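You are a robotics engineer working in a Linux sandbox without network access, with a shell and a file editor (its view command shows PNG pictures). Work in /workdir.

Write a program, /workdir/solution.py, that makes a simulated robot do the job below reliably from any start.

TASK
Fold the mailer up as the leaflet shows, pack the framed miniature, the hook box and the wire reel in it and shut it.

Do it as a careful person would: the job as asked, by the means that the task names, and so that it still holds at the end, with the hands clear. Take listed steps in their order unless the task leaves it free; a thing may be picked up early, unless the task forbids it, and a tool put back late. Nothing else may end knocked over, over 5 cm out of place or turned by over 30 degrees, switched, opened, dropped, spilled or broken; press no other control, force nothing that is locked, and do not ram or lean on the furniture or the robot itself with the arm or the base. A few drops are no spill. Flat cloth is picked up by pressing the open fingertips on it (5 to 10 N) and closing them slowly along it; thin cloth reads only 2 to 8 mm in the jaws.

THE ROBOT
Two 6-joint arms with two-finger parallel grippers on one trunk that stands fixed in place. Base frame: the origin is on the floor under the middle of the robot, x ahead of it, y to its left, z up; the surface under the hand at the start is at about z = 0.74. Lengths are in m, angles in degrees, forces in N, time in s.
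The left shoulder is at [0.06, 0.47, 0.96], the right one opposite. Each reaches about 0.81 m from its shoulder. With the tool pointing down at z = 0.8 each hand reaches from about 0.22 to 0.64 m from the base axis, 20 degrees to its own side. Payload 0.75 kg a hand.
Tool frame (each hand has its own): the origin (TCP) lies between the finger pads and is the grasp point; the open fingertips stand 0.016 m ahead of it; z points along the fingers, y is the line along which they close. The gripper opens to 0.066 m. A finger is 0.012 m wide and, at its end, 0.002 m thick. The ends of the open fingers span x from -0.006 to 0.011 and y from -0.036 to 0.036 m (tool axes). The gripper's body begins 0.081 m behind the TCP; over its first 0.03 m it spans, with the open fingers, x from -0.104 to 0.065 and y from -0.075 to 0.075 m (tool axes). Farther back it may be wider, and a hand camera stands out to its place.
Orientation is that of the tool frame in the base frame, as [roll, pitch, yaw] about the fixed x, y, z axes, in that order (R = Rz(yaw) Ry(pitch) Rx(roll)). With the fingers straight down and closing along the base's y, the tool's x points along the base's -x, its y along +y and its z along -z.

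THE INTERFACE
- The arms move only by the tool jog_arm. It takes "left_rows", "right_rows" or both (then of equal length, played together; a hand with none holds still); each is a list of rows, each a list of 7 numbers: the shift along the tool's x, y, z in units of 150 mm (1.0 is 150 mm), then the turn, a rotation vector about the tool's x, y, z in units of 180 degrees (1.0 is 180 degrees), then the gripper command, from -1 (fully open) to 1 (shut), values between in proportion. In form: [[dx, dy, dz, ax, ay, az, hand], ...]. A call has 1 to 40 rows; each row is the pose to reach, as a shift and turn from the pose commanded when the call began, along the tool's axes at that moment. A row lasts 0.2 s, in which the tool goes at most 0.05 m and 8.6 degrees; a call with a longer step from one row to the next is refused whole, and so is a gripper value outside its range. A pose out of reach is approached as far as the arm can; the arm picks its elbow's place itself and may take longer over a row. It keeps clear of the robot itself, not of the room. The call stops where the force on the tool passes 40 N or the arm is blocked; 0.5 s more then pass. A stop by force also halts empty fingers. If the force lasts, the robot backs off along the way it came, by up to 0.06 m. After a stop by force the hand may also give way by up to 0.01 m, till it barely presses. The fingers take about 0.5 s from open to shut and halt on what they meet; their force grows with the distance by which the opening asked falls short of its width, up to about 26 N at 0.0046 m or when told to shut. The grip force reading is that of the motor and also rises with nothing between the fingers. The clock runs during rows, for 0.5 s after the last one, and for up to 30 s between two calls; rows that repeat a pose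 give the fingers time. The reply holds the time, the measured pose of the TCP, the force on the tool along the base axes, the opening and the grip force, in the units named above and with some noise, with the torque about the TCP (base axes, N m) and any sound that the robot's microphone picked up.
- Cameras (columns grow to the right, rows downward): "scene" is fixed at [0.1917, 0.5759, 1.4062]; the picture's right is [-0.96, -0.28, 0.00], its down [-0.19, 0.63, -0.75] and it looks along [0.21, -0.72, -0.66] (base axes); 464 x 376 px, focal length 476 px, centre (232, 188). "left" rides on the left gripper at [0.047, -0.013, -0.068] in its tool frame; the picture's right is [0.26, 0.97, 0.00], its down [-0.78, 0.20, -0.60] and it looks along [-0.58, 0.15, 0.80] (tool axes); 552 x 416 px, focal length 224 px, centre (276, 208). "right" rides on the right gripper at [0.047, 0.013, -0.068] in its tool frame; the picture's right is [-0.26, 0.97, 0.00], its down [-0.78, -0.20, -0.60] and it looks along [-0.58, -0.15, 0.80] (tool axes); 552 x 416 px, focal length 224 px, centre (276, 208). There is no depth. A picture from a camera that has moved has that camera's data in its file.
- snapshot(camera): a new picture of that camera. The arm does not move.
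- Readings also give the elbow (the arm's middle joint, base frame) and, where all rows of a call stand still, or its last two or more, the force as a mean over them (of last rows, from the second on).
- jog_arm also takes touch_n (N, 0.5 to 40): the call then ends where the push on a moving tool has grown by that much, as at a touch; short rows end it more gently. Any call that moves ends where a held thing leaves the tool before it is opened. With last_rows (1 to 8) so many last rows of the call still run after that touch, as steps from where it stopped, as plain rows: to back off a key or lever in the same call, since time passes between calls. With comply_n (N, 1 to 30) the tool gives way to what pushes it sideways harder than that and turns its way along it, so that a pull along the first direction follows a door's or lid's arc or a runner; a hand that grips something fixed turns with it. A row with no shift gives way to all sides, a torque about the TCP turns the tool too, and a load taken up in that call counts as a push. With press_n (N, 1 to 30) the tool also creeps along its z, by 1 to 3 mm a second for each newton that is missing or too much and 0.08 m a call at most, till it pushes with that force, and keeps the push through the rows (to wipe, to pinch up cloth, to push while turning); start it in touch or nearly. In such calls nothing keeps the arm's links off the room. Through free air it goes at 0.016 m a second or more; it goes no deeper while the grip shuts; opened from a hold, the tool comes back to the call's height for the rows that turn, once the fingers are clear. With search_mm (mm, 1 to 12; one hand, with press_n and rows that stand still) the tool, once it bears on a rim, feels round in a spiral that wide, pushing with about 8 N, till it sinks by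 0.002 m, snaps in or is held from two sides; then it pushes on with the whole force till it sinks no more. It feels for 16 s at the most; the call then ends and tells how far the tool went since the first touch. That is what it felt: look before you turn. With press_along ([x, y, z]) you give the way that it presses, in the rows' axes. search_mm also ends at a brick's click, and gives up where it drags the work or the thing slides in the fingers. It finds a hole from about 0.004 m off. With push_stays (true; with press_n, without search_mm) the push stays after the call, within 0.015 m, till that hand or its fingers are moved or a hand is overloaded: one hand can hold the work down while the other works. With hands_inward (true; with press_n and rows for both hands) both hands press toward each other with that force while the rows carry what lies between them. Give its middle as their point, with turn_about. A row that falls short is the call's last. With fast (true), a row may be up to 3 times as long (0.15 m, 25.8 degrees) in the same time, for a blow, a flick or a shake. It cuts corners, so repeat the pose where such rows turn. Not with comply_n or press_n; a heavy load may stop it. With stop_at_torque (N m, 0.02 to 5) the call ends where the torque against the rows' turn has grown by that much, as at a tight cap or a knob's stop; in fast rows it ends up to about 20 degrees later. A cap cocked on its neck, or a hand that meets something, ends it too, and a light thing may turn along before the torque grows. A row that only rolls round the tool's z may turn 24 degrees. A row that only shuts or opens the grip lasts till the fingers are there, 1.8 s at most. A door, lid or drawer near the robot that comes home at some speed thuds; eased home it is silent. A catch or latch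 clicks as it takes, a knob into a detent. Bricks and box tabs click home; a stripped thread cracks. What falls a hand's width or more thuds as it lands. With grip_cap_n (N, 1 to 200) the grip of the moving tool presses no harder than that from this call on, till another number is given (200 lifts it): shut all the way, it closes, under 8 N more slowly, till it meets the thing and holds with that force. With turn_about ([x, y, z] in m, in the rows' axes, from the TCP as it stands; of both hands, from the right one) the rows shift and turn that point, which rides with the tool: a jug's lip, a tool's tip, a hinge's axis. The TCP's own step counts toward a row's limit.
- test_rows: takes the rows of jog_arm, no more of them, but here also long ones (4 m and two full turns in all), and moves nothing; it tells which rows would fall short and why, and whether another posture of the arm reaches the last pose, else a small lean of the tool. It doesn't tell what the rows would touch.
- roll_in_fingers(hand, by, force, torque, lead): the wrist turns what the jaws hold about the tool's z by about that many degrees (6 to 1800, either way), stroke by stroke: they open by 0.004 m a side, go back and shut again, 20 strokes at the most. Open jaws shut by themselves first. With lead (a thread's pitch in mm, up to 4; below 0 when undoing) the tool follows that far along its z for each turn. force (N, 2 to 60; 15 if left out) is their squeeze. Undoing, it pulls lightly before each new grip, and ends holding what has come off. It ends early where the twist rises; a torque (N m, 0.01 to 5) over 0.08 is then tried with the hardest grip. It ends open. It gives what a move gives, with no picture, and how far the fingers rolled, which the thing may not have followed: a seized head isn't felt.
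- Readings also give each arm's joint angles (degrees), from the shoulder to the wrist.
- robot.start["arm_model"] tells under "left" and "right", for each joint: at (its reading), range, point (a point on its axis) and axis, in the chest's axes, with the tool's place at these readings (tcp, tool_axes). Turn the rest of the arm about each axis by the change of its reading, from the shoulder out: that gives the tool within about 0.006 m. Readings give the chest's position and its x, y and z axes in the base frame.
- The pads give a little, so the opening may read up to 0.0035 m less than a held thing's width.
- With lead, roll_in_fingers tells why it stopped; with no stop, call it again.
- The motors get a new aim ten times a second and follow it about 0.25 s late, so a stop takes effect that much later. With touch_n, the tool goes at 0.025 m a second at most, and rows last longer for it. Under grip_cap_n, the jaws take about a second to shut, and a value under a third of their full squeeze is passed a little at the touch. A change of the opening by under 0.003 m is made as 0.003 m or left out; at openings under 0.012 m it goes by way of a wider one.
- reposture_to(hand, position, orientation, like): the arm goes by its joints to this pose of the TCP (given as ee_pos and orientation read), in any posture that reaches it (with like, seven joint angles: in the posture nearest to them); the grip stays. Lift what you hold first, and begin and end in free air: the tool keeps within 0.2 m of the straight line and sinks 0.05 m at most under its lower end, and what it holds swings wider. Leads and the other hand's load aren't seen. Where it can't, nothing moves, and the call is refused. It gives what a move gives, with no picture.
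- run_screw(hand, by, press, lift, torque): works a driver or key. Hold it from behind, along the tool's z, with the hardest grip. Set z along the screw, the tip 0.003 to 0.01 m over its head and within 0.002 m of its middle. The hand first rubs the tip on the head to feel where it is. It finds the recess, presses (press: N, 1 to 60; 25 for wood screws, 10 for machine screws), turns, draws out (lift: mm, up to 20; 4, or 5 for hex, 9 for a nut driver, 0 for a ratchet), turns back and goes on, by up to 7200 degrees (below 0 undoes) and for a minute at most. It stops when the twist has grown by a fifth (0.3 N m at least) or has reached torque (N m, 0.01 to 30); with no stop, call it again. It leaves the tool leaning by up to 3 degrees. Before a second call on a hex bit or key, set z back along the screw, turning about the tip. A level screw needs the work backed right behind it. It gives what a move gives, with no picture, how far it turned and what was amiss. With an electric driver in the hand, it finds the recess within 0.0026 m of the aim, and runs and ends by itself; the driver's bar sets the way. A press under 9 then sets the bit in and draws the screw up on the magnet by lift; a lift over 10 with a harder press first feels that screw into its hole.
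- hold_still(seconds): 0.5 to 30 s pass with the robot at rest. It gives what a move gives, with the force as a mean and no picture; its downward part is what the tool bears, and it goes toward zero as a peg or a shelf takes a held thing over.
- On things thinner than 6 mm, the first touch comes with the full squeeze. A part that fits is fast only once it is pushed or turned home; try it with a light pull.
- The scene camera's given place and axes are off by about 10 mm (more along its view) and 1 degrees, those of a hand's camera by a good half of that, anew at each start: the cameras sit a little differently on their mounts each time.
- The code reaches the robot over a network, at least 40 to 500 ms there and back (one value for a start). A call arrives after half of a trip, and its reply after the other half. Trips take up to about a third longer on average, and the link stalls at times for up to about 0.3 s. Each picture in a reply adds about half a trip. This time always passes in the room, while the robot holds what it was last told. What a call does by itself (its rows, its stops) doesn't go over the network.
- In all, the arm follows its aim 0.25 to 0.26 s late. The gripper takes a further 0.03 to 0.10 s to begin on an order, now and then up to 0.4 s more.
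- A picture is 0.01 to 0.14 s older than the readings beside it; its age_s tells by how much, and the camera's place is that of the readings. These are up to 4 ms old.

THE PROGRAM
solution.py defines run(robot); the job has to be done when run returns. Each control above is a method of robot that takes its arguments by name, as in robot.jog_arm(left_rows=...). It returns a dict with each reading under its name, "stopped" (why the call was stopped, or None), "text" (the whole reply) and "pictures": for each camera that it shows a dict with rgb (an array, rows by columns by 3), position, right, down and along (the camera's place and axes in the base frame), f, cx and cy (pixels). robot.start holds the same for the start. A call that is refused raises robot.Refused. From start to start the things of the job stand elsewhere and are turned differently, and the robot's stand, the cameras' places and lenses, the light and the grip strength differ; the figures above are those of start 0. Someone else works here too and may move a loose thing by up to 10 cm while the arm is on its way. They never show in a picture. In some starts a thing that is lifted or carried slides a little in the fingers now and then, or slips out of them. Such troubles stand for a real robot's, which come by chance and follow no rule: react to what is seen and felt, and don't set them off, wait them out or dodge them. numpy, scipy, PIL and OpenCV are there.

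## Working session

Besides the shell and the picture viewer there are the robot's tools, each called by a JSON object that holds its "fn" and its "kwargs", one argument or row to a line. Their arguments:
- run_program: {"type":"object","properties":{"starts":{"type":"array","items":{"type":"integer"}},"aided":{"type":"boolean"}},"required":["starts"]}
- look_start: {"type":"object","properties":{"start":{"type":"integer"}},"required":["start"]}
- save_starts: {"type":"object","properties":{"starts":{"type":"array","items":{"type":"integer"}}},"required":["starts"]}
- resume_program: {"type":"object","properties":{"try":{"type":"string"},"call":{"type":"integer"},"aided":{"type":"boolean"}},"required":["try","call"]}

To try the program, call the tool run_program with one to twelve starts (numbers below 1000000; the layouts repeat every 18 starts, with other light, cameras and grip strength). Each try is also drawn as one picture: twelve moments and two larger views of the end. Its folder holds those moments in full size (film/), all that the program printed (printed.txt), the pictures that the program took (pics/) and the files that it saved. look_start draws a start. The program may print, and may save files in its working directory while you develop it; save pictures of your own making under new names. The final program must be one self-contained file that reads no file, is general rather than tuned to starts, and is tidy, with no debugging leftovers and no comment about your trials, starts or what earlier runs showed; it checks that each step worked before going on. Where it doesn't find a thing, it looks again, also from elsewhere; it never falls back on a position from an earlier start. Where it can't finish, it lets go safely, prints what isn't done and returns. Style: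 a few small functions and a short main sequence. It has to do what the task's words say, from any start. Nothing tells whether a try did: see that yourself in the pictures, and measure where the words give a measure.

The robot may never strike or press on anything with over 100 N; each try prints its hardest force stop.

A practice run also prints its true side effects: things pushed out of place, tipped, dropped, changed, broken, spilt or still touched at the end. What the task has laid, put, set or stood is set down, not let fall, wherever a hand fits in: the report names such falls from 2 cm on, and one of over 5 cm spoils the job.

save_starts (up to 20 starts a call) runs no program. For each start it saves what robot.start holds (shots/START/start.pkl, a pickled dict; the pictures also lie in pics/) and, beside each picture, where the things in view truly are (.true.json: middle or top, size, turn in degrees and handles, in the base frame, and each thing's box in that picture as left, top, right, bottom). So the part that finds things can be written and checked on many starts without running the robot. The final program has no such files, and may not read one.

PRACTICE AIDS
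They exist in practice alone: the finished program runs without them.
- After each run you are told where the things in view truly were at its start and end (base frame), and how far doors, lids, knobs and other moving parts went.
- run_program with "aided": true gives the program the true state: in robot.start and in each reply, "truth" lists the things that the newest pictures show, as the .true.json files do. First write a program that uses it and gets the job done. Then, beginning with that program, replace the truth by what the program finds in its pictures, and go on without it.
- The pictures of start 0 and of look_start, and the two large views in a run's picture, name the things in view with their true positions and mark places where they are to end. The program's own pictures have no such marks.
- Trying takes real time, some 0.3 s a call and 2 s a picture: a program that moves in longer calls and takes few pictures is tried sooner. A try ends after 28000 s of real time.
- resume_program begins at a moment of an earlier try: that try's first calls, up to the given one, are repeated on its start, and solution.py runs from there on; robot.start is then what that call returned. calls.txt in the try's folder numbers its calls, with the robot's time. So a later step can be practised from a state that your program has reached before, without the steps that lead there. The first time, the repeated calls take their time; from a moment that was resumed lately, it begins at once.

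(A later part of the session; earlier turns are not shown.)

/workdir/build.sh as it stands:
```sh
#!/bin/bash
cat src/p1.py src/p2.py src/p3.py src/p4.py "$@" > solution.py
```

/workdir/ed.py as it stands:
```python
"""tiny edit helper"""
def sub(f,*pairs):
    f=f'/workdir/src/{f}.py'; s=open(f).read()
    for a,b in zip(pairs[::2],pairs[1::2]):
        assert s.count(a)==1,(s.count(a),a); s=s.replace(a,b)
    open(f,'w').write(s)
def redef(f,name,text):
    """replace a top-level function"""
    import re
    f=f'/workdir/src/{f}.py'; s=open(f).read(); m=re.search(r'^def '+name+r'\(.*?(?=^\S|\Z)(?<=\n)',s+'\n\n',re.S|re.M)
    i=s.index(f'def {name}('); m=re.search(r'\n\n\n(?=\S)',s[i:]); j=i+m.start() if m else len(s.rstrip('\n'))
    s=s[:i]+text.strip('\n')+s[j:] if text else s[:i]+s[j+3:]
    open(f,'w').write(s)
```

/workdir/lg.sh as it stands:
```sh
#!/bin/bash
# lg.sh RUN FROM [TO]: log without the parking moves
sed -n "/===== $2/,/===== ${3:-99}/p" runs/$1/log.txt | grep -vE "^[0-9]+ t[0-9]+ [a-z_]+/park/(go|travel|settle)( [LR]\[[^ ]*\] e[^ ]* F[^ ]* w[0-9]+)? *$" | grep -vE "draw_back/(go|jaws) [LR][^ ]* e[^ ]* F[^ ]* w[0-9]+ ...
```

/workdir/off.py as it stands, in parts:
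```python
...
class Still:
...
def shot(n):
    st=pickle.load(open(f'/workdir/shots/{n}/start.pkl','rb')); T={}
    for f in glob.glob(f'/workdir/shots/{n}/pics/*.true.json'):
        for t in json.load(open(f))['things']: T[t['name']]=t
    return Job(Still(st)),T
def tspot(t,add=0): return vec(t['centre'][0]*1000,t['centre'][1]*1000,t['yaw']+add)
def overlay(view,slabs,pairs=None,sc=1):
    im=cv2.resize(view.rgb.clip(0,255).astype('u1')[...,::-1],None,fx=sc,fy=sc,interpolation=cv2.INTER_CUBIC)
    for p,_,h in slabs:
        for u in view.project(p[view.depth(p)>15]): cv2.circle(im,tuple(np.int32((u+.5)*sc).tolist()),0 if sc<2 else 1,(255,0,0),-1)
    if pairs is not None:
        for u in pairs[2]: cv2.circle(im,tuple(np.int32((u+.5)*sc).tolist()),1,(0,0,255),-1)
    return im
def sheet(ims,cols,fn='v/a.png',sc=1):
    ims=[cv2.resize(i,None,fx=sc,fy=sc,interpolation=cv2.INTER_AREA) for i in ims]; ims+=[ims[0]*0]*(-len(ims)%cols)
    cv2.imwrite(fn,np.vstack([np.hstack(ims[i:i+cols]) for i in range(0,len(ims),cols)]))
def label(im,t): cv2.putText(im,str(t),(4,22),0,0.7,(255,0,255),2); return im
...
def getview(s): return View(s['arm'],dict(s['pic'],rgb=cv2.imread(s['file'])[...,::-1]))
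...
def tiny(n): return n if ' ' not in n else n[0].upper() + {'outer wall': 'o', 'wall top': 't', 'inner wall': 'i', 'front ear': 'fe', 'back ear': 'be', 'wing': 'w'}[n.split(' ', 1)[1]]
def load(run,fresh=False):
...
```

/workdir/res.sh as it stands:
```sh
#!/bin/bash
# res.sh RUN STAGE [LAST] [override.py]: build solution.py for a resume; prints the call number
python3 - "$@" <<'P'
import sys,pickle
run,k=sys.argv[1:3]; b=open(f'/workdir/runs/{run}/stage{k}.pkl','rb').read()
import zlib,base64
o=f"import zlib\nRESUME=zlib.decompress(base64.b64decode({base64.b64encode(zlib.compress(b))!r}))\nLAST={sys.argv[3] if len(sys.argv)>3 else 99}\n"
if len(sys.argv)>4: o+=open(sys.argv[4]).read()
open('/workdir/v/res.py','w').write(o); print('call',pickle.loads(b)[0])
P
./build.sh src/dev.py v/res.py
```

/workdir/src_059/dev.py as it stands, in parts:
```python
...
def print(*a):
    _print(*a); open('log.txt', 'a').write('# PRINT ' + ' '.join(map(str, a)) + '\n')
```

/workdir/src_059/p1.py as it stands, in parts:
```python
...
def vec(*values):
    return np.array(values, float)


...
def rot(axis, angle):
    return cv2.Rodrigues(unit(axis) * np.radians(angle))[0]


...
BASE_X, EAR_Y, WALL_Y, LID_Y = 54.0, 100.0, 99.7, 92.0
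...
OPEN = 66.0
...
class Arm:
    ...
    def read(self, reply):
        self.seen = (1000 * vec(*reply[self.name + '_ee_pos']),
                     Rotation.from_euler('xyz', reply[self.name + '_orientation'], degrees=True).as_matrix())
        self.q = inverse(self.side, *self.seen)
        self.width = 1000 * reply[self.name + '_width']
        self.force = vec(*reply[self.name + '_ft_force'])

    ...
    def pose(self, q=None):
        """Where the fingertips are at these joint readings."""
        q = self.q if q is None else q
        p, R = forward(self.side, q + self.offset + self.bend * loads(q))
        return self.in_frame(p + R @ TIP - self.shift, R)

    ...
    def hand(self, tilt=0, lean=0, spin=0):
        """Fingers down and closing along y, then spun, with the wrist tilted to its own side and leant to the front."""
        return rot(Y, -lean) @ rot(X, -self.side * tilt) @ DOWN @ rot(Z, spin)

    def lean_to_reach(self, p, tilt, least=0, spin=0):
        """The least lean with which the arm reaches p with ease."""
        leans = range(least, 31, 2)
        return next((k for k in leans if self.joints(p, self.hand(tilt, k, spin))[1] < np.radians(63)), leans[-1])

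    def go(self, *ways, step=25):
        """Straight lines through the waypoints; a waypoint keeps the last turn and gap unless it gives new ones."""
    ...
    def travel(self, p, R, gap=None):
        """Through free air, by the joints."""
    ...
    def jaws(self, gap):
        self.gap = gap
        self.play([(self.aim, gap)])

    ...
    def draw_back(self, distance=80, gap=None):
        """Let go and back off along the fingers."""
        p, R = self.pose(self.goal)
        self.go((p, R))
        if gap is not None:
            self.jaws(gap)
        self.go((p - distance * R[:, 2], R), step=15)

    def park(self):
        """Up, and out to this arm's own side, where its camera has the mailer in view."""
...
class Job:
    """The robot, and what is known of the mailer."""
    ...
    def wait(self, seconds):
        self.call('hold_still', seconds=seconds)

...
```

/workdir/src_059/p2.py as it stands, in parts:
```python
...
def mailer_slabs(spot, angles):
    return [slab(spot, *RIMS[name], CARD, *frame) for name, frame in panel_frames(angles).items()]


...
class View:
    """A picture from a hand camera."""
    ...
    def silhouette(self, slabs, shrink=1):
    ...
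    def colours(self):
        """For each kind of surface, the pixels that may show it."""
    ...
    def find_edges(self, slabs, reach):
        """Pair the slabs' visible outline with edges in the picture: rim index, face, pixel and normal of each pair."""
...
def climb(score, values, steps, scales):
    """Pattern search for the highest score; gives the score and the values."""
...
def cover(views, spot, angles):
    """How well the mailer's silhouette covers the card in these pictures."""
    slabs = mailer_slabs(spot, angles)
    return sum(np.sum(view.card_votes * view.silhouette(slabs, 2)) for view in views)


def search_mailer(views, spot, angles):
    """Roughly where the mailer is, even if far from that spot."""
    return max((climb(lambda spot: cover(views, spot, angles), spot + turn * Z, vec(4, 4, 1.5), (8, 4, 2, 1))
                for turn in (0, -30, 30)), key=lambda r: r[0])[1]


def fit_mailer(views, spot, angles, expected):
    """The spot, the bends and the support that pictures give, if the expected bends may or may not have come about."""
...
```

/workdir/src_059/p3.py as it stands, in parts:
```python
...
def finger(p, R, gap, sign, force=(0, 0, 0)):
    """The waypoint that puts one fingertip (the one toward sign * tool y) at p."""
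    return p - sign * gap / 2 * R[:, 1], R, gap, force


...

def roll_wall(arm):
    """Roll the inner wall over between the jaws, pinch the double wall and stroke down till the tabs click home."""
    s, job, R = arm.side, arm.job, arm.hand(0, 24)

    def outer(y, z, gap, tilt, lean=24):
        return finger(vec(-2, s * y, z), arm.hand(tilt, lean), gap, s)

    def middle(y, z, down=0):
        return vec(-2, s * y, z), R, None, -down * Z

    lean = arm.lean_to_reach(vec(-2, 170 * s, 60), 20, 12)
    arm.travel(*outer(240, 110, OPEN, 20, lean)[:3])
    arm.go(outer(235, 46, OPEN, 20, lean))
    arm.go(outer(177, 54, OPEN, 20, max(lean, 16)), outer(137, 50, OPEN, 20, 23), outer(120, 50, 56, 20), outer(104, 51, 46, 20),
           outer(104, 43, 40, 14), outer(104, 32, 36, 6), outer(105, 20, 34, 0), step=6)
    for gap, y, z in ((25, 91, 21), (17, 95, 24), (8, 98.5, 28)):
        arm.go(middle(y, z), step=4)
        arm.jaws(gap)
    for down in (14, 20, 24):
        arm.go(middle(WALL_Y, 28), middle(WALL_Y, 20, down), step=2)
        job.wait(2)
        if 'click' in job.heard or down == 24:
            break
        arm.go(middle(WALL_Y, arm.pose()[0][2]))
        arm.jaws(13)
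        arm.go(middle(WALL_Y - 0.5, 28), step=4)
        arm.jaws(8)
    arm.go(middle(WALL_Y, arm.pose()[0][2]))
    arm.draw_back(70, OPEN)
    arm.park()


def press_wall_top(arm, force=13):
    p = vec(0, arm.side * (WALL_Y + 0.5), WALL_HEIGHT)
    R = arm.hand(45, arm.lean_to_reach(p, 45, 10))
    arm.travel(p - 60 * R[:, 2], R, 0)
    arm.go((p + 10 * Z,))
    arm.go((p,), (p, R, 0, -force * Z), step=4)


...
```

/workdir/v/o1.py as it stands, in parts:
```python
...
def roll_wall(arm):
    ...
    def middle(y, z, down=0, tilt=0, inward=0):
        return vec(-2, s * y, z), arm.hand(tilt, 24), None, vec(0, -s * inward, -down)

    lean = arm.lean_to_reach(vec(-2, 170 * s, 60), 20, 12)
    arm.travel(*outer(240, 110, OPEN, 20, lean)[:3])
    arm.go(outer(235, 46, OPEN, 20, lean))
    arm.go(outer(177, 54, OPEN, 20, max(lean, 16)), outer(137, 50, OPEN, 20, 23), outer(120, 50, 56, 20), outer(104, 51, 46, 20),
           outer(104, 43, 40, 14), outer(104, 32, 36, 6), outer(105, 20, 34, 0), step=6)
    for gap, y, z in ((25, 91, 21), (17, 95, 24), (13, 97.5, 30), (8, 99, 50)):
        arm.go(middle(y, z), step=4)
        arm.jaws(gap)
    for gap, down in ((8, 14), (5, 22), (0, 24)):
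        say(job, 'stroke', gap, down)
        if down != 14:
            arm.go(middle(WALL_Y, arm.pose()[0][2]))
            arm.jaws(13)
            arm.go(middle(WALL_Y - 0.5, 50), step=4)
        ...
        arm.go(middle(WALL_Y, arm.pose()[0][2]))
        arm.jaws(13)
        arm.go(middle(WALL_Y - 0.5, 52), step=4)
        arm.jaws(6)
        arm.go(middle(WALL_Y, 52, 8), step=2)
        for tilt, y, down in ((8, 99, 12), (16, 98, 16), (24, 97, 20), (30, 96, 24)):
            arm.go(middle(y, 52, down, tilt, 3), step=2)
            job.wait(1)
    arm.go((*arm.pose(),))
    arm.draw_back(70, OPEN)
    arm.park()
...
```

{"fn": "resume_program", "kwargs": {
  "try": "059_start17",
  "call": 380,
  "aided": true
}}

```text
start 17: the program ran to its end; ended at 1066 s after 192 calls; force stops 0; side effects: mailer right back ear is still touched; mailer flap is still touched; picture: runs/060_start17/film.png
truly, at the start (base frame, m): mailer middle [0.344, -0.122, 0.741], turned -89.0 degrees; framed miniature middle [0.445, 0.293, 0.748], turned 122.0 degrees; mailer inside top [0.348, -0.122, 0.743], turned -89.0 degrees; hook box middle [0.68, -0.395, 0.748], turned -20.0 degrees; wire reel middle [0.645, -0.297, 0.748], turned -63.0 degrees; mailer right inner wall middle [0.346, -0.326, 0.741], turned to 0.0 degrees (shut 90.0, open 0.0); mailer right wall top middle [0.346, -0.292, 0.741], turned to 0.0 degrees (shut 90.0, open 0.0); mailer left wall top middle [0.343, 0.048, 0.741], turned to 0.0 degrees (shut 90.0, open 0.0); mailer right outer wall middle [0.345, -0.257, 0.741], turned to -0.0 degrees (shut 90.0, open 0.0); mailer left outer wall middle [0.343, 0.013, 0.741], turned to -0.0 degrees (shut 90.0, open 0.0); mailer left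 inner wall middle [0.342, 0.082, 0.741], turned to 0.0 degrees (shut 90.0, open 0.0); mailer right back ear middle [0.429, -0.245, 0.741], turned to 0.0 degrees (shut 90.0, open 0.0); mailer left back ear middle [0.427, 0.002, 0.741], turned to 0.0 degrees (shut 90.0, open 0.0); mailer left front ear middle [0.259, 0.001, 0.741], turned to -0.0 degrees (shut 90.0, open 0.0); mailer right lid wing middle [0.515, -0.236, 0.741], turned to 0.0 degrees (shut 90.0, open 0.0); mailer left lid wing middle [0.513, -0.005, 0.741], turned to 0.0 degrees (shut 90.0, open 0.0)
truly, at the end (base frame, m): mailer middle [0.375, -0.016, 0.741], turned -98.0 degrees; framed miniature middle [0.445, 0.293, 0.748], turned 122.0 degrees; mailer inside top [0.379, -0.016, 0.743], turned -98.0 degrees; hook box middle [0.68, -0.395, 0.748], turned -20.0 degrees; wire reel middle [0.645, -0.297, 0.748], turned -63.0 degrees; mailer right back ear middle [0.39, -0.122, 0.771], turned to 82.8 degrees (shut 90.0, open 0.0); mailer right outer wall middle [0.356, -0.149, 0.742], turned to 0.6 degrees (shut 90.0, open 0.0); mailer right front ear middle [0.327, -0.11, 0.775], turned to 89.1 degrees (shut 90.0, open 0.0); mailer right wall top middle [0.351, -0.184, 0.742], turned to 2.3 degrees (shut 90.0, open 0.0); mailer right lid wing middle [0.411, -0.137, 0.857], turned to -0.0 degrees (shut 90.0, open 0.0); mailer right inner wall middle [0.347, -0.215, 0.756], turned to 22.8 degrees (shut 90.0, open 0.0); mailer back wall middle [0.428, -0.023, 0.773], turned to 91.5 degrees (shut 90.0, open 0.0); mailer front wall middle [0.317, -0.008, 0.772], turned to 82.3 degrees (shut 90.0, open 0.0); mailer lid middle [0.427, -0.023, 0.857], turned to -1.6 degrees (shut 90.0, open 0.0); mailer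 left wall top middle [0.395, 0.125, 0.795], turned to 37.3 degrees (shut 90.0, open 0.0); mailer left lid wing middle [0.444, 0.091, 0.857], turned to -1.4 degrees (shut 90.0, open 0.0)
truly, parts that move: mailer right inner wall turns from 90 (shut) to 0 (open) degrees: 0 at the start, 0 to 49.2 on the way, 22.8 at the end; mailer right wall top turns from 90 (shut) to 0 (open) degrees: 0 at the start, 0 to 11.9 on the way, 2.3 at the end; mailer left wall top turns from 90 (shut) to 0 (open) degrees: 0 at the start, 0 to 80.7 on the way, 37.3 at the end; mailer right outer wall turns from 90 (shut) to 0 (open) degrees: -0 at the start, -0.1 to 0.8 on the way, 0.6 at the end; mailer left outer wall turns from 90 (shut) to 0 (open) degrees: -0 at the start, -0 to 90.6 on the way, 51.8 at the end; mailer left inner wall turns from 90 (shut) to 0 (open) degrees: 0 at the start, 0 to 128.8 on the way, 76.3 at the end; mailer right back ear turns from 90 (shut) to 0 (open) degrees: 0 at the start, 0 to 153.3 on the way, 82.8 at the end; mailer left back ear turns from 90 (shut) to 0 (open) degrees: 0 at the start, 0 to 159.4 on the way, 89.7 at the end
6 TROUBLE the left outer wall panel is not bent far enough
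```

```bash
cd /workdir; W=170 ./lg.sh 060_start17 6 | sed -E 's/roll_wall\///; s/ R\[[^ ]* e[^ ]* F[^ ]* w2//' | sed -n '14,85p'
```

```text
394 raise_side_wall/wait 
395 raise_side_wall/go L[-2,148,140] e[0,1,0] F[0,0,-3] w66 Lt=8 Li=38
399 more_views/snap 
# look err [-1.5 -0.4  0.7] 
401 crease_wall_top/go L[-3,176,56] e[-1,1,1] F[0,0,1] w0 Lo=44 Li=39
402 crease_wall_top/go L[0,95,68] e[2,-4,1] F[7,0,15] w0 Lt=73 Lo=91 Lbe=98 Lfe=92
403 crease_wall_top/wait L[-1,94,67] e[1,-5,1] F[7,-1,14] w0 Lt=81 Lbe=95
404 crease_wall_top/go L[-2,186,130] e[0,1,0] F[0,1,-3] w0 Lt=45
408 more_views/snap 
410 snap/wait back=91
411 more_views/snap 
# look err [-1.8  0.8  1. ] 
415 go L[-4,206,57] e[0,2,0] F[1,0,2] w66 Lo=51
416 go L[-1,87,22] e[1,-1,2] F[-2,4,3] w34 Lt=78 Lo=90 Li=74 Lfe=90
417 go L[-1,88,22] e[1,-3,1] F[3,-6,-3] w34 
418 jaws L[-1,91,21] e[1,0,0] F[3,-6,0] w25 Li=82
419 go L[-3,92,25] e[-1,-3,1] F[3,-7,-2] w25 
420 jaws L[-2,94,26] e[0,-1,2] F[2,-3,0] w18 Li=88 Lbe=92
421 go L[-3,95,30] e[-1,-2,0] F[3,-7,-5] w18 Li=90 Lbe=90
422 jaws L[-3,98,30] e[-1,0,0] F[0,-2,0] w13 !stopped in row 1 (left hand): the held thing left the tool; the commanded pose is now the measured one Lt=69 Li=10
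423 recover/go 
424 jaws L[-3,98,29] e[-1,1,-1] F[-2,4,3] w13 
425 go L[-4,100,48] e[-2,1,-2] F[4,-6,-4] w13 Lt=66 Rbe=87 M[-2,2,-1,2,0]
426 jaws L[-5,101,48] e[-3,2,-2] F[2,-3,-4] w8 Lt=69 Li=111
# stroke 8 14
427 go L[-5,101,47] e[-3,1,-1] F[-1,1,14] w8 
428 go L[-5,100,47] e[-3,1,-1] F[-2,-1,18] w8 
429 go L[-5,101,47] e[-3,1,-1] F[-1,-1,18] w8 
430 wait L[-5,101,47] e[-3,1,-1] F[-1,0,18] w8 
# stroke 5 22
431 go L[-4,101,48] e[-2,1,1] F[-3,3,-1] w8 
432 jaws L[-1,100,49] e[1,0,2] F[-3,2,-1] w12 Lt=64 Li=106
433 go L[-1,101,49] e[1,2,-1] F[1,-1,-3] w12 
434 jaws L[-2,101,50] e[0,2,0] F[-1,1,0] w9 Lt=67 Li=113
435 go L[-3,101,48] e[-1,1,0] F[0,0,16] w9 
436 go L[-3,101,48] e[-1,1,0] F[2,-2,20] w9 
437 go L[-3,101,48] e[-1,1,0] F[2,-2,23] w9 
438 wait L[-3,101,48] e[-1,1,0] F[2,-3,24] w9 Lt=70 Li=110
# stroke 0 24
439 go L[-2,101,50] e[0,1,2] F[-3,4,0] w9 
440 jaws L[-1,99,50] e[1,0,2] F[-1,1,1] w13 Lt=66 Li=102
441 go L[-2,100,50] e[0,0,0] F[-1,2,-2] w13 
442 jaws L[-2,101,51] e[0,1,1] F[-1,0,-1] w9 Lt=68 Li=112
443 go L[-2,100,49] e[0,0,1] F[0,-1,20] w9 
444 go L[-2,100,49] e[0,0,1] F[-1,-2,26] w9 
445 go L[-2,100,49] e[0,1,1] F[2,-1,28] w9 
446 wait L[-2,100,49] e[0,1,1] F[2,-2,28] w9 Lt=70 Li=110
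# tilt
447 go L[-2,101,49] e[0,1,1] F[-3,1,1] w9 
448 jaws L[0,99,51] e[2,0,2] F[0,1,-2] w12 Lt=64 Li=106 M[0,3,-2,2,0]
449 go L[-1,100,51] e[1,1,-1] F[0,0,-3] w12 
450 jaws L[-1,100,51] e[1,1,-1] F[1,-1,0] w9 Lt=67 Li=113
451 go L[-2,100,50] e[0,1,-2] F[1,-4,12] w9 
452 go L[-2,100,50] e[0,1,-2] F[6,-6,4] w9 Lt=60 Li=119
453 wait L[-2,100,50] e[0,1,-2] F[6,-6,3] w9 
454 go L[-3,99,51] e[-1,1,-1] F[7,-8,5] w11 Lt=54
455 wait L[-3,99,51] e[-1,1,-1] F[7,-8,6] w11 M[-2,2,-1,1,0]
456 go L[-3,98,52] e[-1,1,0] F[9,-10,10] w14 Lt=43 Li=121
457 wait L[-3,98,52] e[-1,1,0] F[7,-10,10] w14 
458 go L[-2,98,52] e[0,2,0] F[1,4,25] w15 Q[-51,26,114,-36,5,-2] Lt=40
459 wait L[-2,98,52] e[0,2,0] F[2,2,23] w15 Q[-51,26,114,-37,5,-1] 
460 go L[-2,99,52] e[1,1,1] F[1,-2,0] w14 Lt=38 Li=125
462 draw_back/jaws L[-2,97,53] e[1,0,2] F[0,1,-1] w66 Lo=70 Li=76 Lfe=85
463 draw_back/go L[-28,128,108] e[0,-1,0] F[3,-4,-2] w66 Lt=40 Lo=52 Li=74
465 park/travel L[-56,194,179] e[-1,-6,4] F[0,-2,-4] w66 lid=-2
468 more_views/snap 
# look err [-1.6  0.3  0.4] Lt 60/40 
470 go L[-5,205,56] e[0,1,-1] F[0,0,2] w66 
471 go L[-2,88,21] e[0,0,1] F[-2,4,3] w34 Lt=55 Lo=88 Li=99 Lfe=89
472 go L[-2,90,21] e[0,-1,0] F[3,-6,-4] w34 
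473 jaws L[-2,91,21] e[0,0,0] F[3,-5,0] w25 Lt=57 Li=104
474 go L[-3,94,24] e[-1,-1,0] F[2,-6,-3] w25 
```

```bash
cd /workdir && python3 - <<'P'
t=open('v/o1.py').read()
a=t.index("    for gap, y, z in ((25"); b=t.index("    arm.go((*arm.pose(),))")
t=t[:a]+'''    for gap, y, z in ((25, 91, 21), (15, 95, 24), (4, 98, 50)):
        arm.go(middle(y, z), step=4)
        arm.jaws(gap)
    arm.go(middle(WALL_Y, 50, 8), step=2)
    for tilt in (-5, -10, -15, -20):
        arm.go(middle(WALL_Y + 0.12 * -tilt, 50, 10, tilt), step=2)
        job.wait(1)
        if 'click' in job.heard:
            break
'''+t[b:]+"STEPS['roll the side walls over'] = roll_side_walls\n"
open('v/o1.py','w').write(t)
P
./res.sh 059_start17 6 6 v/o1.py
```

```text
call 380
```

{"fn": "resume_program", "kwargs": {
  "try": "059_start17",
  "call": 380,
  "aided": true
}}

```text
start 17: the program ran to its end; ended at 851 s after 54 calls; force stops 0; side effects: mailer right back ear is still touched; mailer flap is still touched; picture: runs/061_start17/film.png
truly, at the start (base frame, m): mailer middle [0.344, -0.122, 0.741], turned -89.0 degrees; framed miniature middle [0.445, 0.293, 0.748], turned 122.0 degrees; mailer inside top [0.348, -0.122, 0.743], turned -89.0 degrees; hook box middle [0.68, -0.395, 0.748], turned -20.0 degrees; wire reel middle [0.645, -0.297, 0.748], turned -63.0 degrees; mailer right inner wall middle [0.346, -0.326, 0.741], turned to 0.0 degrees (shut 90.0, open 0.0); mailer right wall top middle [0.346, -0.292, 0.741], turned to 0.0 degrees (shut 90.0, open 0.0); mailer left wall top middle [0.343, 0.048, 0.741], turned to 0.0 degrees (shut 90.0, open 0.0); mailer right outer wall middle [0.345, -0.257, 0.741], turned to -0.0 degrees (shut 90.0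, open 0.0); mailer left outer wall middle [0.343, 0.013, 0.741], turned to -0.0 degrees (shut 90.0, open 0.0); mailer left inner wall middle [0.342, 0.082, 0.741], turned to 0.0 degrees (shut 90.0, open 0.0); mailer right back ear middle [0.429, -0.245, 0.741], turned to 0.0 degrees (shut 90.0, open 0.0); mailer left back ear middle [0.427, 0.002, 0.741], turned to 0.0 degrees (shut 90.0, open 0.0); mailer left front ear middle [0.259, 0.001, 0.741], turned to -0.0 degrees (shut 90.0, open 0.0); mailer right lid wing middle [0.515, -0.236, 0.741], turned to 0.0 degrees (shut 90.0, open 0.0); mailer left lid wing middle [0.513, -0.005, 0.741], turned to 0.0 degrees (shut 90.0, open 0.0)
truly, at the end (base frame, m): mailer middle [0.362, -0.021, 0.741], turned -91.0 degrees; framed miniature middle [0.445, 0.293, 0.748], turned 122.0 degrees; mailer inside top [0.366, -0.021, 0.743], turned -91.0 degrees; hook box middle [0.68, -0.395, 0.748], turned -20.0 degrees; wire reel middle [0.645, -0.297, 0.748], turned -63.0 degrees; mailer right back ear middle [0.39, -0.121, 0.771], turned to 89.6 degrees (shut 90.0, open 0.0); mailer right front ear middle [0.326, -0.12, 0.774], turned to 89.3 degrees (shut 90.0, open 0.0); mailer right outer wall middle [0.359, -0.156, 0.742], turned to 0.9 degrees (shut 90.0, open 0.0); mailer right lid wing middle [0.413, -0.137, 0.857], turned to -0.0 degrees (shut 90.0, open 0.0); mailer back wall middle [0.416, -0.022, 0.773], turned to 91.2 degrees (shut 90.0, open 0.0); mailer right inner wall middle [0.358, -0.221, 0.756], turned to 22.9 degrees (shut 90.0, open 0.0); mailer front wall middle [0.304, -0.019, 0.773], turned to 82.7 degrees (shut 90.0, open 0.0); mailer lid middle [0.416, -0.022, 0.857], turned to -1.9 degrees (shut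 90.0, open 0.0); mailer left lid wing middle [0.418, 0.093, 0.857], turned to -0.1 degrees (shut 90.0, open 0.0); mailer left wall top middle [0.365, 0.08, 0.805], turned to 76.6 degrees (shut 90.0, open 0.0); mailer tuck flap middle [0.417, -0.022, 0.937], turned to -0.0 degrees (shut 90.0, open 0.0)
truly, parts that move: mailer right inner wall turns from 90 (shut) to 0 (open) degrees: 0 at the start, 0 to 23 on the way, 22.9 at the end; mailer right wall top turns from 90 (shut) to 0 (open) degrees: 0 at the start, 0 to 2.3 on the way, 2.3 at the end; mailer left wall top turns from 90 (shut) to 0 (open) degrees: 0 at the start, 0 to 83 on the way, 76.6 at the end; mailer right outer wall turns from 90 (shut) to 0 (open) degrees: -0 at the start, -0 to 1 on the way, 0.9 at the end; mailer left outer wall turns from 90 (shut) to 0 (open) degrees: -0 at the start, -0 to 90.6 on the way, 89.7 at the end; mailer left inner wall turns from 90 (shut) to 0 (open) degrees: 0 at the start, 0 to 111.3 on the way, 102.6 at the end; mailer right back ear turns from 90 (shut) to 0 (open) degrees: 0 at the start, 0 to 89.9 on the way, 89.6 at the end; mailer left back ear turns from 90 (shut) to 0 (open) degrees: 0 at the start, 0 to 99.2 on the way, 90 at the end
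6 TROUBLE end
```

```bash
cd /workdir; W=170 ./lg.sh 061_start17 6 | sed -E 's/roll_wall\///; s/ R\[[^ ]* e[^ ]* F[^ ]* w2//' | sed -n '24,85p'
```

```text
410 go L[-2,90,22] e[0,-1,1] F[2,-6,-3] w35 Li=72 Lbe=92
411 jaws L[-1,93,21] e[1,2,0] F[0,-1,-2] w23 Lt=83 Li=81
412 go L[-1,93,24] e[1,-2,0] F[3,-5,-4] w26 Li=78
413 jaws L[-1,97,25] e[1,2,1] F[2,-2,0] w16 Lt=74 Li=97
414 go L[-2,98,37] e[0,0,-13] F[0,1,1] w15 !stopped in row 5 (left hand): the held thing left the tool; the commanded pose is now the measured one Lt=68 Li=102 
415 recover/go 
416 go L[-3,99,46] e[-1,1,-4] F[3,-6,-4] w15 Li=100
417 jaws L[-4,101,46] e[-2,3,-4] F[1,-4,1] w8 Li=111
418 go L[-4,101,45] e[-2,1,-5] F[1,-2,12] w8 
419 go L[-4,101,44] e[-2,1,-6] F[-1,3,9] w9 Lt=72 Li=108
420 wait L[-4,101,44] e[-2,0,-6] F[-2,3,8] w9 
421 go L[-5,101,44] e[-3,0,-6] F[-1,4,6] w10 Lt=76 Li=104
422 wait L[-5,101,44] e[-3,0,-6] F[-2,3,6] w10 
423 go L[-8,101,44] e[-6,0,-6] F[-5,8,8] w12 Lt=79 Li=102 M[-6,1,1,1,0]
424 wait L[-8,101,44] e[-6,0,-6] F[-5,8,8] w12 
425 go L[-8,102,43] e[-6,0,-7] F[-5,9,9] w15 
426 wait L[-8,102,43] e[-6,0,-7] F[-5,9,9] w15 
427 go L[-9,101,46] e[-1,-1,3] F[-3,4,1] w14 M[-7,1,2,3,1]
428 draw_back/go L[-9,101,46] e[-1,-1,3] F[-2,4,1] w14 Lt=77
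430 draw_back/go L[-34,79,101] e[0,1,-2] F[0,2,-3] w66 M[-7,0,2,1,0]
432 park/travel L[-56,200,174] e[-1,0,-1] F[4,-3,0] w66 lid=-2
434 snap 
# PRINT 6 TROUBLE end
```

```bash
cd /workdir && python3 - <<'P'
from ed import *
t=open('src/p3.py').read()
a=t.index("def roll_wall(arm):"); b=t.index("def press_wall_top")
t=t[:a]+'''def roll_wall(arm):
    """Roll the inner wall over between the jaws, pinch the double wall, and rock the hand so that its pads shear the tabs home."""
    s = arm.side

    def outer(y, z, gap, tilt, lean=24):
        return finger(vec(-2, s * y, z), arm.hand(tilt, lean), gap, s)

    def middle(y, z, down=0, rock=0):
        return vec(-2, s * y, z), rot(X, s * rock) @ arm.hand(0, 24), None, -down * Z

    lean = arm.lean_to_reach(vec(-2, 170 * s, 60), 20, 12)
    arm.travel(*outer(240, 110, OPEN, 20, lean)[:3])
    arm.go(outer(235, 46, OPEN, 20, lean))
    arm.go(outer(177, 54, OPEN, 20, max(lean, 16)), outer(137, 50, OPEN, 20, 23), outer(120, 50, 56, 20), outer(104, 51, 46, 20),
           outer(104, 43, 40, 14), outer(104, 32, 36, 6), outer(105, 20, 34, 0), step=6)
    for gap, y, z in ((25, 91, 21), (15, 95, 24), (4, 98, 48)):
        arm.go(middle(y, z), step=4)
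        arm.jaws(gap)
    arm.go(middle(WALL_Y, 48, 9), *[middle(WALL_Y + rock / 8, 48, 9 + rock / 2, rock) for rock in (4, 8, 12, 16)], step=2)
    arm.job.wait(2)
    arm.go(middle(WALL_Y + 2, arm.pose()[0][2], 0, 16))
    arm.draw_back(70, 50)
    arm.park()


'''+t[b:]
open('src/p3.py','w').write(t)
P
cat > v/e5.py <<'P'
exec(open('/workdir/off.py').read())
ims=[]
for a in sys.argv[1:]:
    r,n=a.split(':'); job,S=load(r if '_' in r else '059_start'+r); ns=list(map(int,n.split(','))); ss=[s for s in S if s['n'] in ns]; V=[getview(s) for s in ss]; s=ss[0]; job.spot=s['belief'][0]
    spot,ang,sup=fit_mailer(V,s['belief'][0],s['belief'][1],s['expected']); sl=mailer_slabs(spot,ang)
    print(a,{tiny(k):(round(ang[k]),round(ss[-1]['angles'].get(k,0)),round(s['belief'][1][k])) for k in s['expected']},sup)
    for v in V: ims.append(label(overlay(v,sl,v.find_edges(sl,3),1),a))
sheet(ims,4,sc=.8)
P
python3 v/e5.py 4:582,585 4:644,647 11:638,641 11:608,611
```

```text
4:582,585 {'Rw': (94, 30, 0), 'lid': (10, 11, 5)} 436
4:644,647 {'Lw': (53, 101, 53), 'lid': (8, 9, 9)} 483
11:638,641 {'Lw': (94, 31, 0), 'lid': (8, 9, 1)} 438
11:608,611 {'Rw': (94, 101, 0), 'lid': (5, 4, 4)} 461
```

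View /workdir/v/a.png

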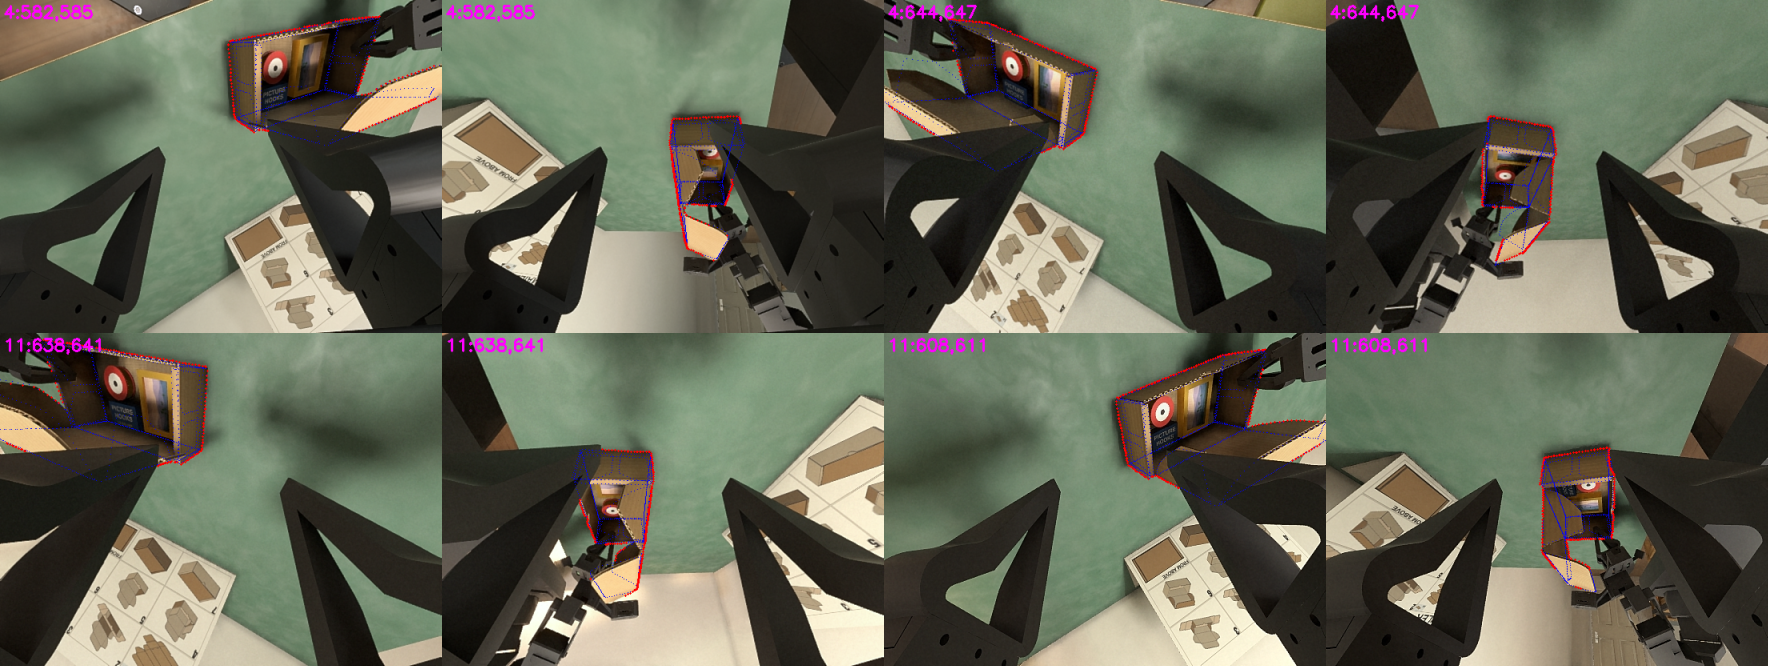

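```bash
cd /workdir && ls shots; python3 - <<'P'
exec(open('/workdir/off.py').read())
st=pickle.load(open('runs/059_start3/start.pkl','rb')); job=Job(Still(st))
V=[View(arm, st['pictures'][arm.name]) for arm in job.arms]
for turn in (0,-30,30): print(climb(lambda spot: cover(V, spot, {}), job.spot + turn * Z, vec(4, 4, 1.5), (8, 4, 2, 1)))
print(cover(V,vec(351,-139,3),{}))
sp=search_mailer(V,job.spot,{})
ims=[overlay(v,mailer_slabs(sp,{})) for v in V]+[cv2.cvtColor(cv2.resize(np.uint8(127+127*v.card_votes),None,fx=2,fy=2),cv2.COLOR_GRAY2BGR) for v in V]
sheet(ims,4,sc=.8)
P
```

```text
0
1
10
11
12
13
14
15
16
17
2
3
4
5
6
7
8
9
(np.float32(-710.25), array([717.,  -7., -36.]))
(np.float32(-1856.0), array([445.,  29., -54.]))
(np.float32(-462.75), array([857., -47., 126.]))
-5372.0
```

View /workdir/v/a.png

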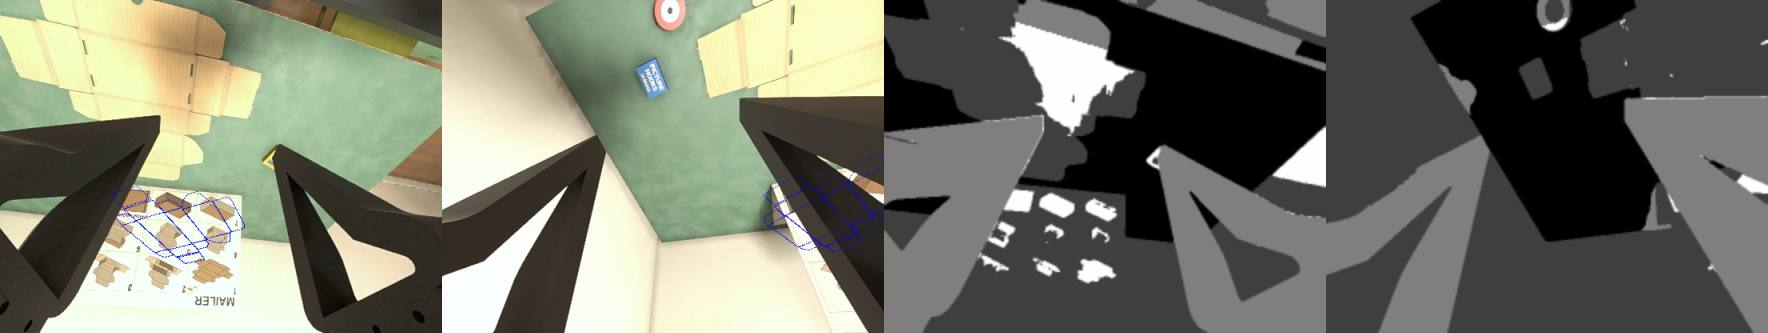

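{"fn": "save_starts", "kwargs": {
  "starts": [18,19,20,21,22,23,24,25,26,27,28,29,30,31,32,33,34,35,36,37]
}}

```text
shots/18: start.pkl, pics/000_scene.true.json, pics/000_right.true.json, pics/000_left.true.json
shots/19: start.pkl, pics/000_scene.true.json, pics/000_right.true.json, pics/000_left.true.json
shots/20: start.pkl, pics/000_scene.true.json, pics/000_right.true.json, pics/000_left.true.json
shots/21: start.pkl, pics/000_scene.true.json, pics/000_right.true.json, pics/000_left.true.json
shots/22: start.pkl, pics/000_scene.true.json, pics/000_right.true.json, pics/000_left.true.json
shots/23: start.pkl, pics/000_scene.true.json, pics/000_right.true.json, pics/000_left.true.json
shots/24: start.pkl, pics/000_scene.true.json, pics/000_right.true.json, pics/000_left.true.json
shots/25: start.pkl, pics/000_scene.true.json, pics/000_right.true.json, pics/000_left.true.json
shots/26: start.pkl, pics/000_scene.true.json, pics/000_right.true.json, pics/000_left.true.json
shots/27: start.pkl, pics/000_scene.true.json, pics/000_right.true.json, pics/000_left.true.json
shots/28: start.pkl, pics/000_scene.true.json, pics/000_right.true.json, pics/000_left.true.json
shots/29: start.pkl, pics/000_scene.true.json, pics/000_right.true.json, pics/000_left.true.json
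shots/30: start.pkl, pics/000_scene.true.json, pics/000_right.true.json, pics/000_left.true.json
shots/31: start.pkl, pics/000_scene.true.json, pics/000_right.true.json, pics/000_left.true.json
shots/32: start.pkl, pics/000_scene.true.json, pics/000_right.true.json, pics/000_left.true.json
shots/33: start.pkl, pics/000_scene.true.json, pics/000_right.true.json, pics/000_left.true.json
shots/34: start.pkl, pics/000_scene.true.json, pics/000_right.true.json, pics/000_left.true.json
shots/35: start.pkl, pics/000_scene.true.json, pics/000_right.true.json, pics/000_left.true.json
shots/36: start.pkl, pics/000_scene.true.json, pics/000_right.true.json, pics/000_left.true.json
shots/37: start.pkl, pics/000_scene.true.json, pics/000_right.true.json, pics/000_left.true.json
```

{"fn": "save_starts", "kwargs": {
  "starts": [38,39,40,41,42,43,44,45,46,47,48,49,50,51,52,53,54,55,56,57]
}}

```text
shots/38: start.pkl, pics/000_scene.true.json, pics/000_right.true.json, pics/000_left.true.json
shots/39: start.pkl, pics/000_scene.true.json, pics/000_right.true.json, pics/000_left.true.json
shots/40: start.pkl, pics/000_scene.true.json, pics/000_right.true.json, pics/000_left.true.json
shots/41: start.pkl, pics/000_scene.true.json, pics/000_right.true.json, pics/000_left.true.json
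shots/42: start.pkl, pics/000_scene.true.json, pics/000_right.true.json, pics/000_left.true.json
shots/43: start.pkl, pics/000_scene.true.json, pics/000_right.true.json, pics/000_left.true.json
shots/44: start.pkl, pics/000_scene.true.json, pics/000_right.true.json, pics/000_left.true.json
shots/45: start.pkl, pics/000_scene.true.json, pics/000_right.true.json, pics/000_left.true.json
shots/46: start.pkl, pics/000_scene.true.json, pics/000_right.true.json, pics/000_left.true.json
shots/47: start.pkl, pics/000_scene.true.json, pics/000_right.true.json, pics/000_left.true.json
shots/48: start.pkl, pics/000_scene.true.json, pics/000_right.true.json, pics/000_left.true.json
shots/49: start.pkl, pics/000_scene.true.json, pics/000_right.true.json, pics/000_left.true.json
shots/50: start.pkl, pics/000_scene.true.json, pics/000_right.true.json, pics/000_left.true.json
shots/51: start.pkl, pics/000_scene.true.json, pics/000_right.true.json, pics/000_left.true.json
shots/52: start.pkl, pics/000_scene.true.json, pics/000_right.true.json, pics/000_left.true.json
shots/53: start.pkl, pics/000_scene.true.json, pics/000_right.true.json, pics/000_left.true.json
shots/54: start.pkl, pics/000_scene.true.json, pics/000_right.true.json, pics/000_left.true.json
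shots/55: start.pkl, pics/000_scene.true.json, pics/000_right.true.json, pics/000_left.true.json
shots/56: start.pkl, pics/000_scene.true.json, pics/000_right.true.json, pics/000_left.true.json
shots/57: start.pkl, pics/000_scene.true.json, pics/000_right.true.json, pics/000_left.true.json
```

```bash
cd /workdir; cat > v/e6.py <<'P'
exec(open('/workdir/off.py').read())
import os
ims=[]
for n in sorted(map(int,os.listdir('shots'))):
    job,T=shot(n); st=job.robot.start
    V=[View(arm, st['pictures'][arm.name]) for arm in job.arms]; t=tspot(T['mailer'],90)
    sp=search_mailer(V,job.spot,{}); o=''
    for v in V:
        raw=st['pictures'][v.arm.name]['rgb']
        m=cv2.erode(v.silhouette(mailer_slabs(t,{})),np.ones((41,41)))>0; m&=~v.colours['dark']; m&=raw.sum(2)>300
        if m.sum()>300: o+=f" | {v.colours['card'][m].mean():.2f} {np.percentile(raw[m],70,0).astype(int)} tb{np.median(raw[v.colours['table']],0).astype(int)}"
        else: o+=' | -'
        ims.append(label(raw[...,::-1].copy(),n))
    print(n,(sp-t).round().astype(int),o)
sheet(ims[::2],10,sc=.33)
P
python3 v/e6.py
```

```text
0 [  6 -16   2]  | 1.00 [199 171 129] tb[101 128 108] | 1.00 [238 194 141] tb[100 120  96]
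1 [-14  -1  -1]  | 0.98 [220 203 158] tb[133 164 137] | 0.35 [255 242 189] tb[126 156 127]
2 [ -7 -14   2]  | 0.90 [253 210 154] tb[139 163 132] | 1.00 [238 194 140] tb[100 117  92]
3 [506  92 123]  | 0.28 [255 253 181] tb[164 186 147] | 0.00 [255 255 192] tb[144 170 135]
4 [ 8 17  1]  | 0.94 [243 196 135] tb[123 142 107] | 1.00 [230 193 136] tb[ 98 118  90]
5 [16 -6  1]  | 1.00 [252 215 156] tb[131 155 126] | 0.97 [255 215 160] tb[116 135 109]
6 [2 6 1]  | 1.00 [227 181 127] tb[121 140 109] | 1.00 [254 207 147] tb[117 136 106]
7 [ -4 -23  -1]  | 1.00 [224 179 128] tb[115 134 106] | 1.00 [255 217 156] tb[122 143 114]
8 [ 8 10  3]  | 1.00 [232 187 135] tb[129 147 120] | 1.00 [252 218 163] tb[117 146 119]
9 [ 2 21  0]  | 1.00 [223 187 140] tb[121 142 118] | 0.99 [248 219 169] tb[109 136 113]
10 [-6  3  6]  | 1.00 [199 167 120] tb[101 122 100] | 1.00 [210 169 120] tb[ 88 104  82]
11 [-11 -11   1]  | 1.00 [238 196 145] tb[122 144 118] | 0.98 [225 191 143] tb[100 116  96]
12 [-23 -17   2]  | 1.00 [228 190 139] tb[124 148 120] | 1.00 [225 201 154] tb[ 99 126 105]
13 [-8 11  1]  | 1.00 [238 201 150] tb[122 146 120] | 1.00 [254 210 149] tb[ 91 105  81]
14 [-7 18  3]  | 0.99 [227 185 146] tb[118 139 124] | 1.00 [193 160 121] tb[ 81 100  83]
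15 [ -6 -12  -3]  | 1.00 [238 204 149] tb[120 151 123] | 1.00 [215 180 129] tb[ 89 110  86]
16 [ 6 18 -1]  | 0.99 [251 216 157] tb[133 159 127] | 1.00 [244 206 148] tb[102 122  93]
17 [-7 -5 -1]  | 1.00 [208 189 147] tb[105 136 117] | 0.99 [255 230 173] tb[117 142 117]
18 [  6 -16   1]  | 1.00 [220 184 142] tb[121 147 127] | 1.00 [219 190 155] tb[ 94 119 106]
19 [ 2 11  0]  | 0.99 [251 212 160] tb[140 162 135] | 1.00 [241 210 159] tb[106 129 105]
20 [ -7 -10   2]  | 0.94 [250 205 147] tb[139 164 131] | 1.00 [244 203 150] tb[118 143 115]
21 [-6 12  0]  | 0.55 [255 233 177] tb[154 178 150] | 0.99 [243 220 173] tb[117 141 120]
22 [ 0 13  2]  | 0.99 [207 169 119] tb[108 129 101] | 1.00 [233 197 139] tb[ 98 121  94]
23 [ 0 -6  2]  | 0.82 [253 200 141] tb[145 156 121] | 0.99 [248 212 153] tb[119 138 106]
24 [-2  2  1]  | 0.99 [211 177 129] tb[107 129 104] | 1.00 [239 195 141] tb[104 122  96]
25 [ 12 -19   0]  | 1.00 [253 211 153] tb[132 157 125] | 1.00 [236 206 155] tb[ 97 122 100]
26 [16 22  2]  | 0.86 [201 168 121] tb[107 132 106] | 1.00 [210 177 133] tb[ 93 116  96]
27 [2 9 0]  | 0.93 [255 222 165] tb[134 155 127] | 0.96 [222 197 149] tb[113 138 114]
28 [-14   3   1]  | 1.00 [207 175 135] tb[108 135 116] | 1.00 [203 179 140] tb[ 87 113  97]
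29 [  1 -15   1]  | 1.00 [227 198 156] tb[124 156 138] | 0.92 [212 188 147] tb[114 148 127]
30 [-15 -17   2]  | 1.00 [186 157 118] tb[102 126 105] | 1.00 [215 190 148] tb[ 88 114  98]
31 [-8  3  0]  | 1.00 [233 187 136] tb[125 144 116] | 0.99 [255 225 167] tb[117 143 116]
32 [ 9 10  3]  | 1.00 [239 194 134] tb[125 145 111] | 1.00 [243 200 135] tb[105 124  92]
33 [ -6 -16   0]  | 1.00 [248 205 146] tb[133 157 124] | 1.00 [210 178 129] tb[ 98 118  94]
34 [18 22 -1]  | 0.98 [220 178 128] tb[105 125 100] | 1.00 [232 194 139] tb[101 123  97]
35 [ 1 -9 -1]  | 0.62 [255 225 166] tb[154 175 140] | 0.87 [218 190 144] tb[104 121  95]
36 [ 10 -28   2]  | 1.00 [246 212 160] tb[134 159 135] | 1.00 [240 222 174] tb[118 149 127]
37 [ 2 15 -2]  | 1.00 [209 176 130] tb[100 122 101] | 1.00 [186 152 112] tb[77 93 76]
38 [-23 -30  -2]  | 1.00 [247 186 130] tb[124 135 104] | 1.00 [234 190 138] tb[104 122  97]
39 [-6 16  0]  | 1.00 [202 173 132] tb[106 137 116] | 1.00 [209 178 128] tb[ 90 110  86]
40 [4 5 2]  | 1.00 [253 212 156] tb[137 160 131] | 1.00 [234 197 144] tb[109 130 103]
41 [ 4 -2  2]  | 0.99 [242 202 145] tb[137 154 121] | 1.00 [194 165 119] tb[ 92 109  84]
42 [-2  2  1]  | 1.00 [215 173 118] tb[113 130  98] | 1.00 [238 184 128] tb[111 122  93]
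43 [ -4 -11   2]  | 1.00 [243 205 155] tb[120 147 123] | 1.00 [227 196 156] tb[101 126 110]
44 [ 8 18  2]  | 0.98 [247 214 159] tb[133 159 133] | 0.99 [237 201 148] tb[117 139 112]
45 [ 2 25  0]  | 0.40 [255 252 194] tb[156 191 160] | 0.94 [249 215 160] tb[116 135 105]
46 [-10  27   0]  | 1.00 [232 188 130] tb[125 143 109] | 1.00 [217 178 126] tb[ 98 114  87]
47 [ -3 -11   1]  | 1.00 [217 184 132] tb[102 125  99] | 1.00 [238 205 149] tb[ 97 120  96]
48 [-15 -21   2]  | 1.00 [224 191 150] tb[120 147 130] | 1.00 [252 215 169] tb[110 133 115]
49 [-8  3  0]  | 1.00 [213 181 129] tb[115 138 109] | 1.00 [237 201 145] tb[103 125  97]
50 [-11   2   3]  | 1.00 [207 170 128] tb[108 130 108] | 1.00 [224 192 148] tb[ 96 119 101]
51 [ 18 -24   2]  | 0.99 [193 164 124] tb[101 127 107] | 1.00 [212 173 131] tb[100 117  96]
52 [ 2 10 -1]  | 1.00 [201 169 128] tb[100 122 103] | 1.00 [235 203 156] tb[ 96 121 102]
53 [ 1 -5 -1]  | 1.00 [224 190 137] tb[110 134 107] | 1.00 [255 219 161] tb[108 131 104]
54 [ 10 -12   4]  | 0.97 [255 223 165] tb[141 167 137] | 1.00 [235 191 140] tb[106 123  99]
55 [ 2 11 -4]  | 1.00 [223 177 129] tb[102 118  95] | 1.00 [248 202 148] tb[108 126 101]
56 [-11 -22  -1]  | 1.00 [225 190 141] tb[114 140 115] | 1.00 [227 184 133] tb[103 120  95]
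57 [-6 16  0]  | 0.99 [234 199 143] tb[125 147 118] | 1.00 [227 189 139] tb[112 131 105]
```

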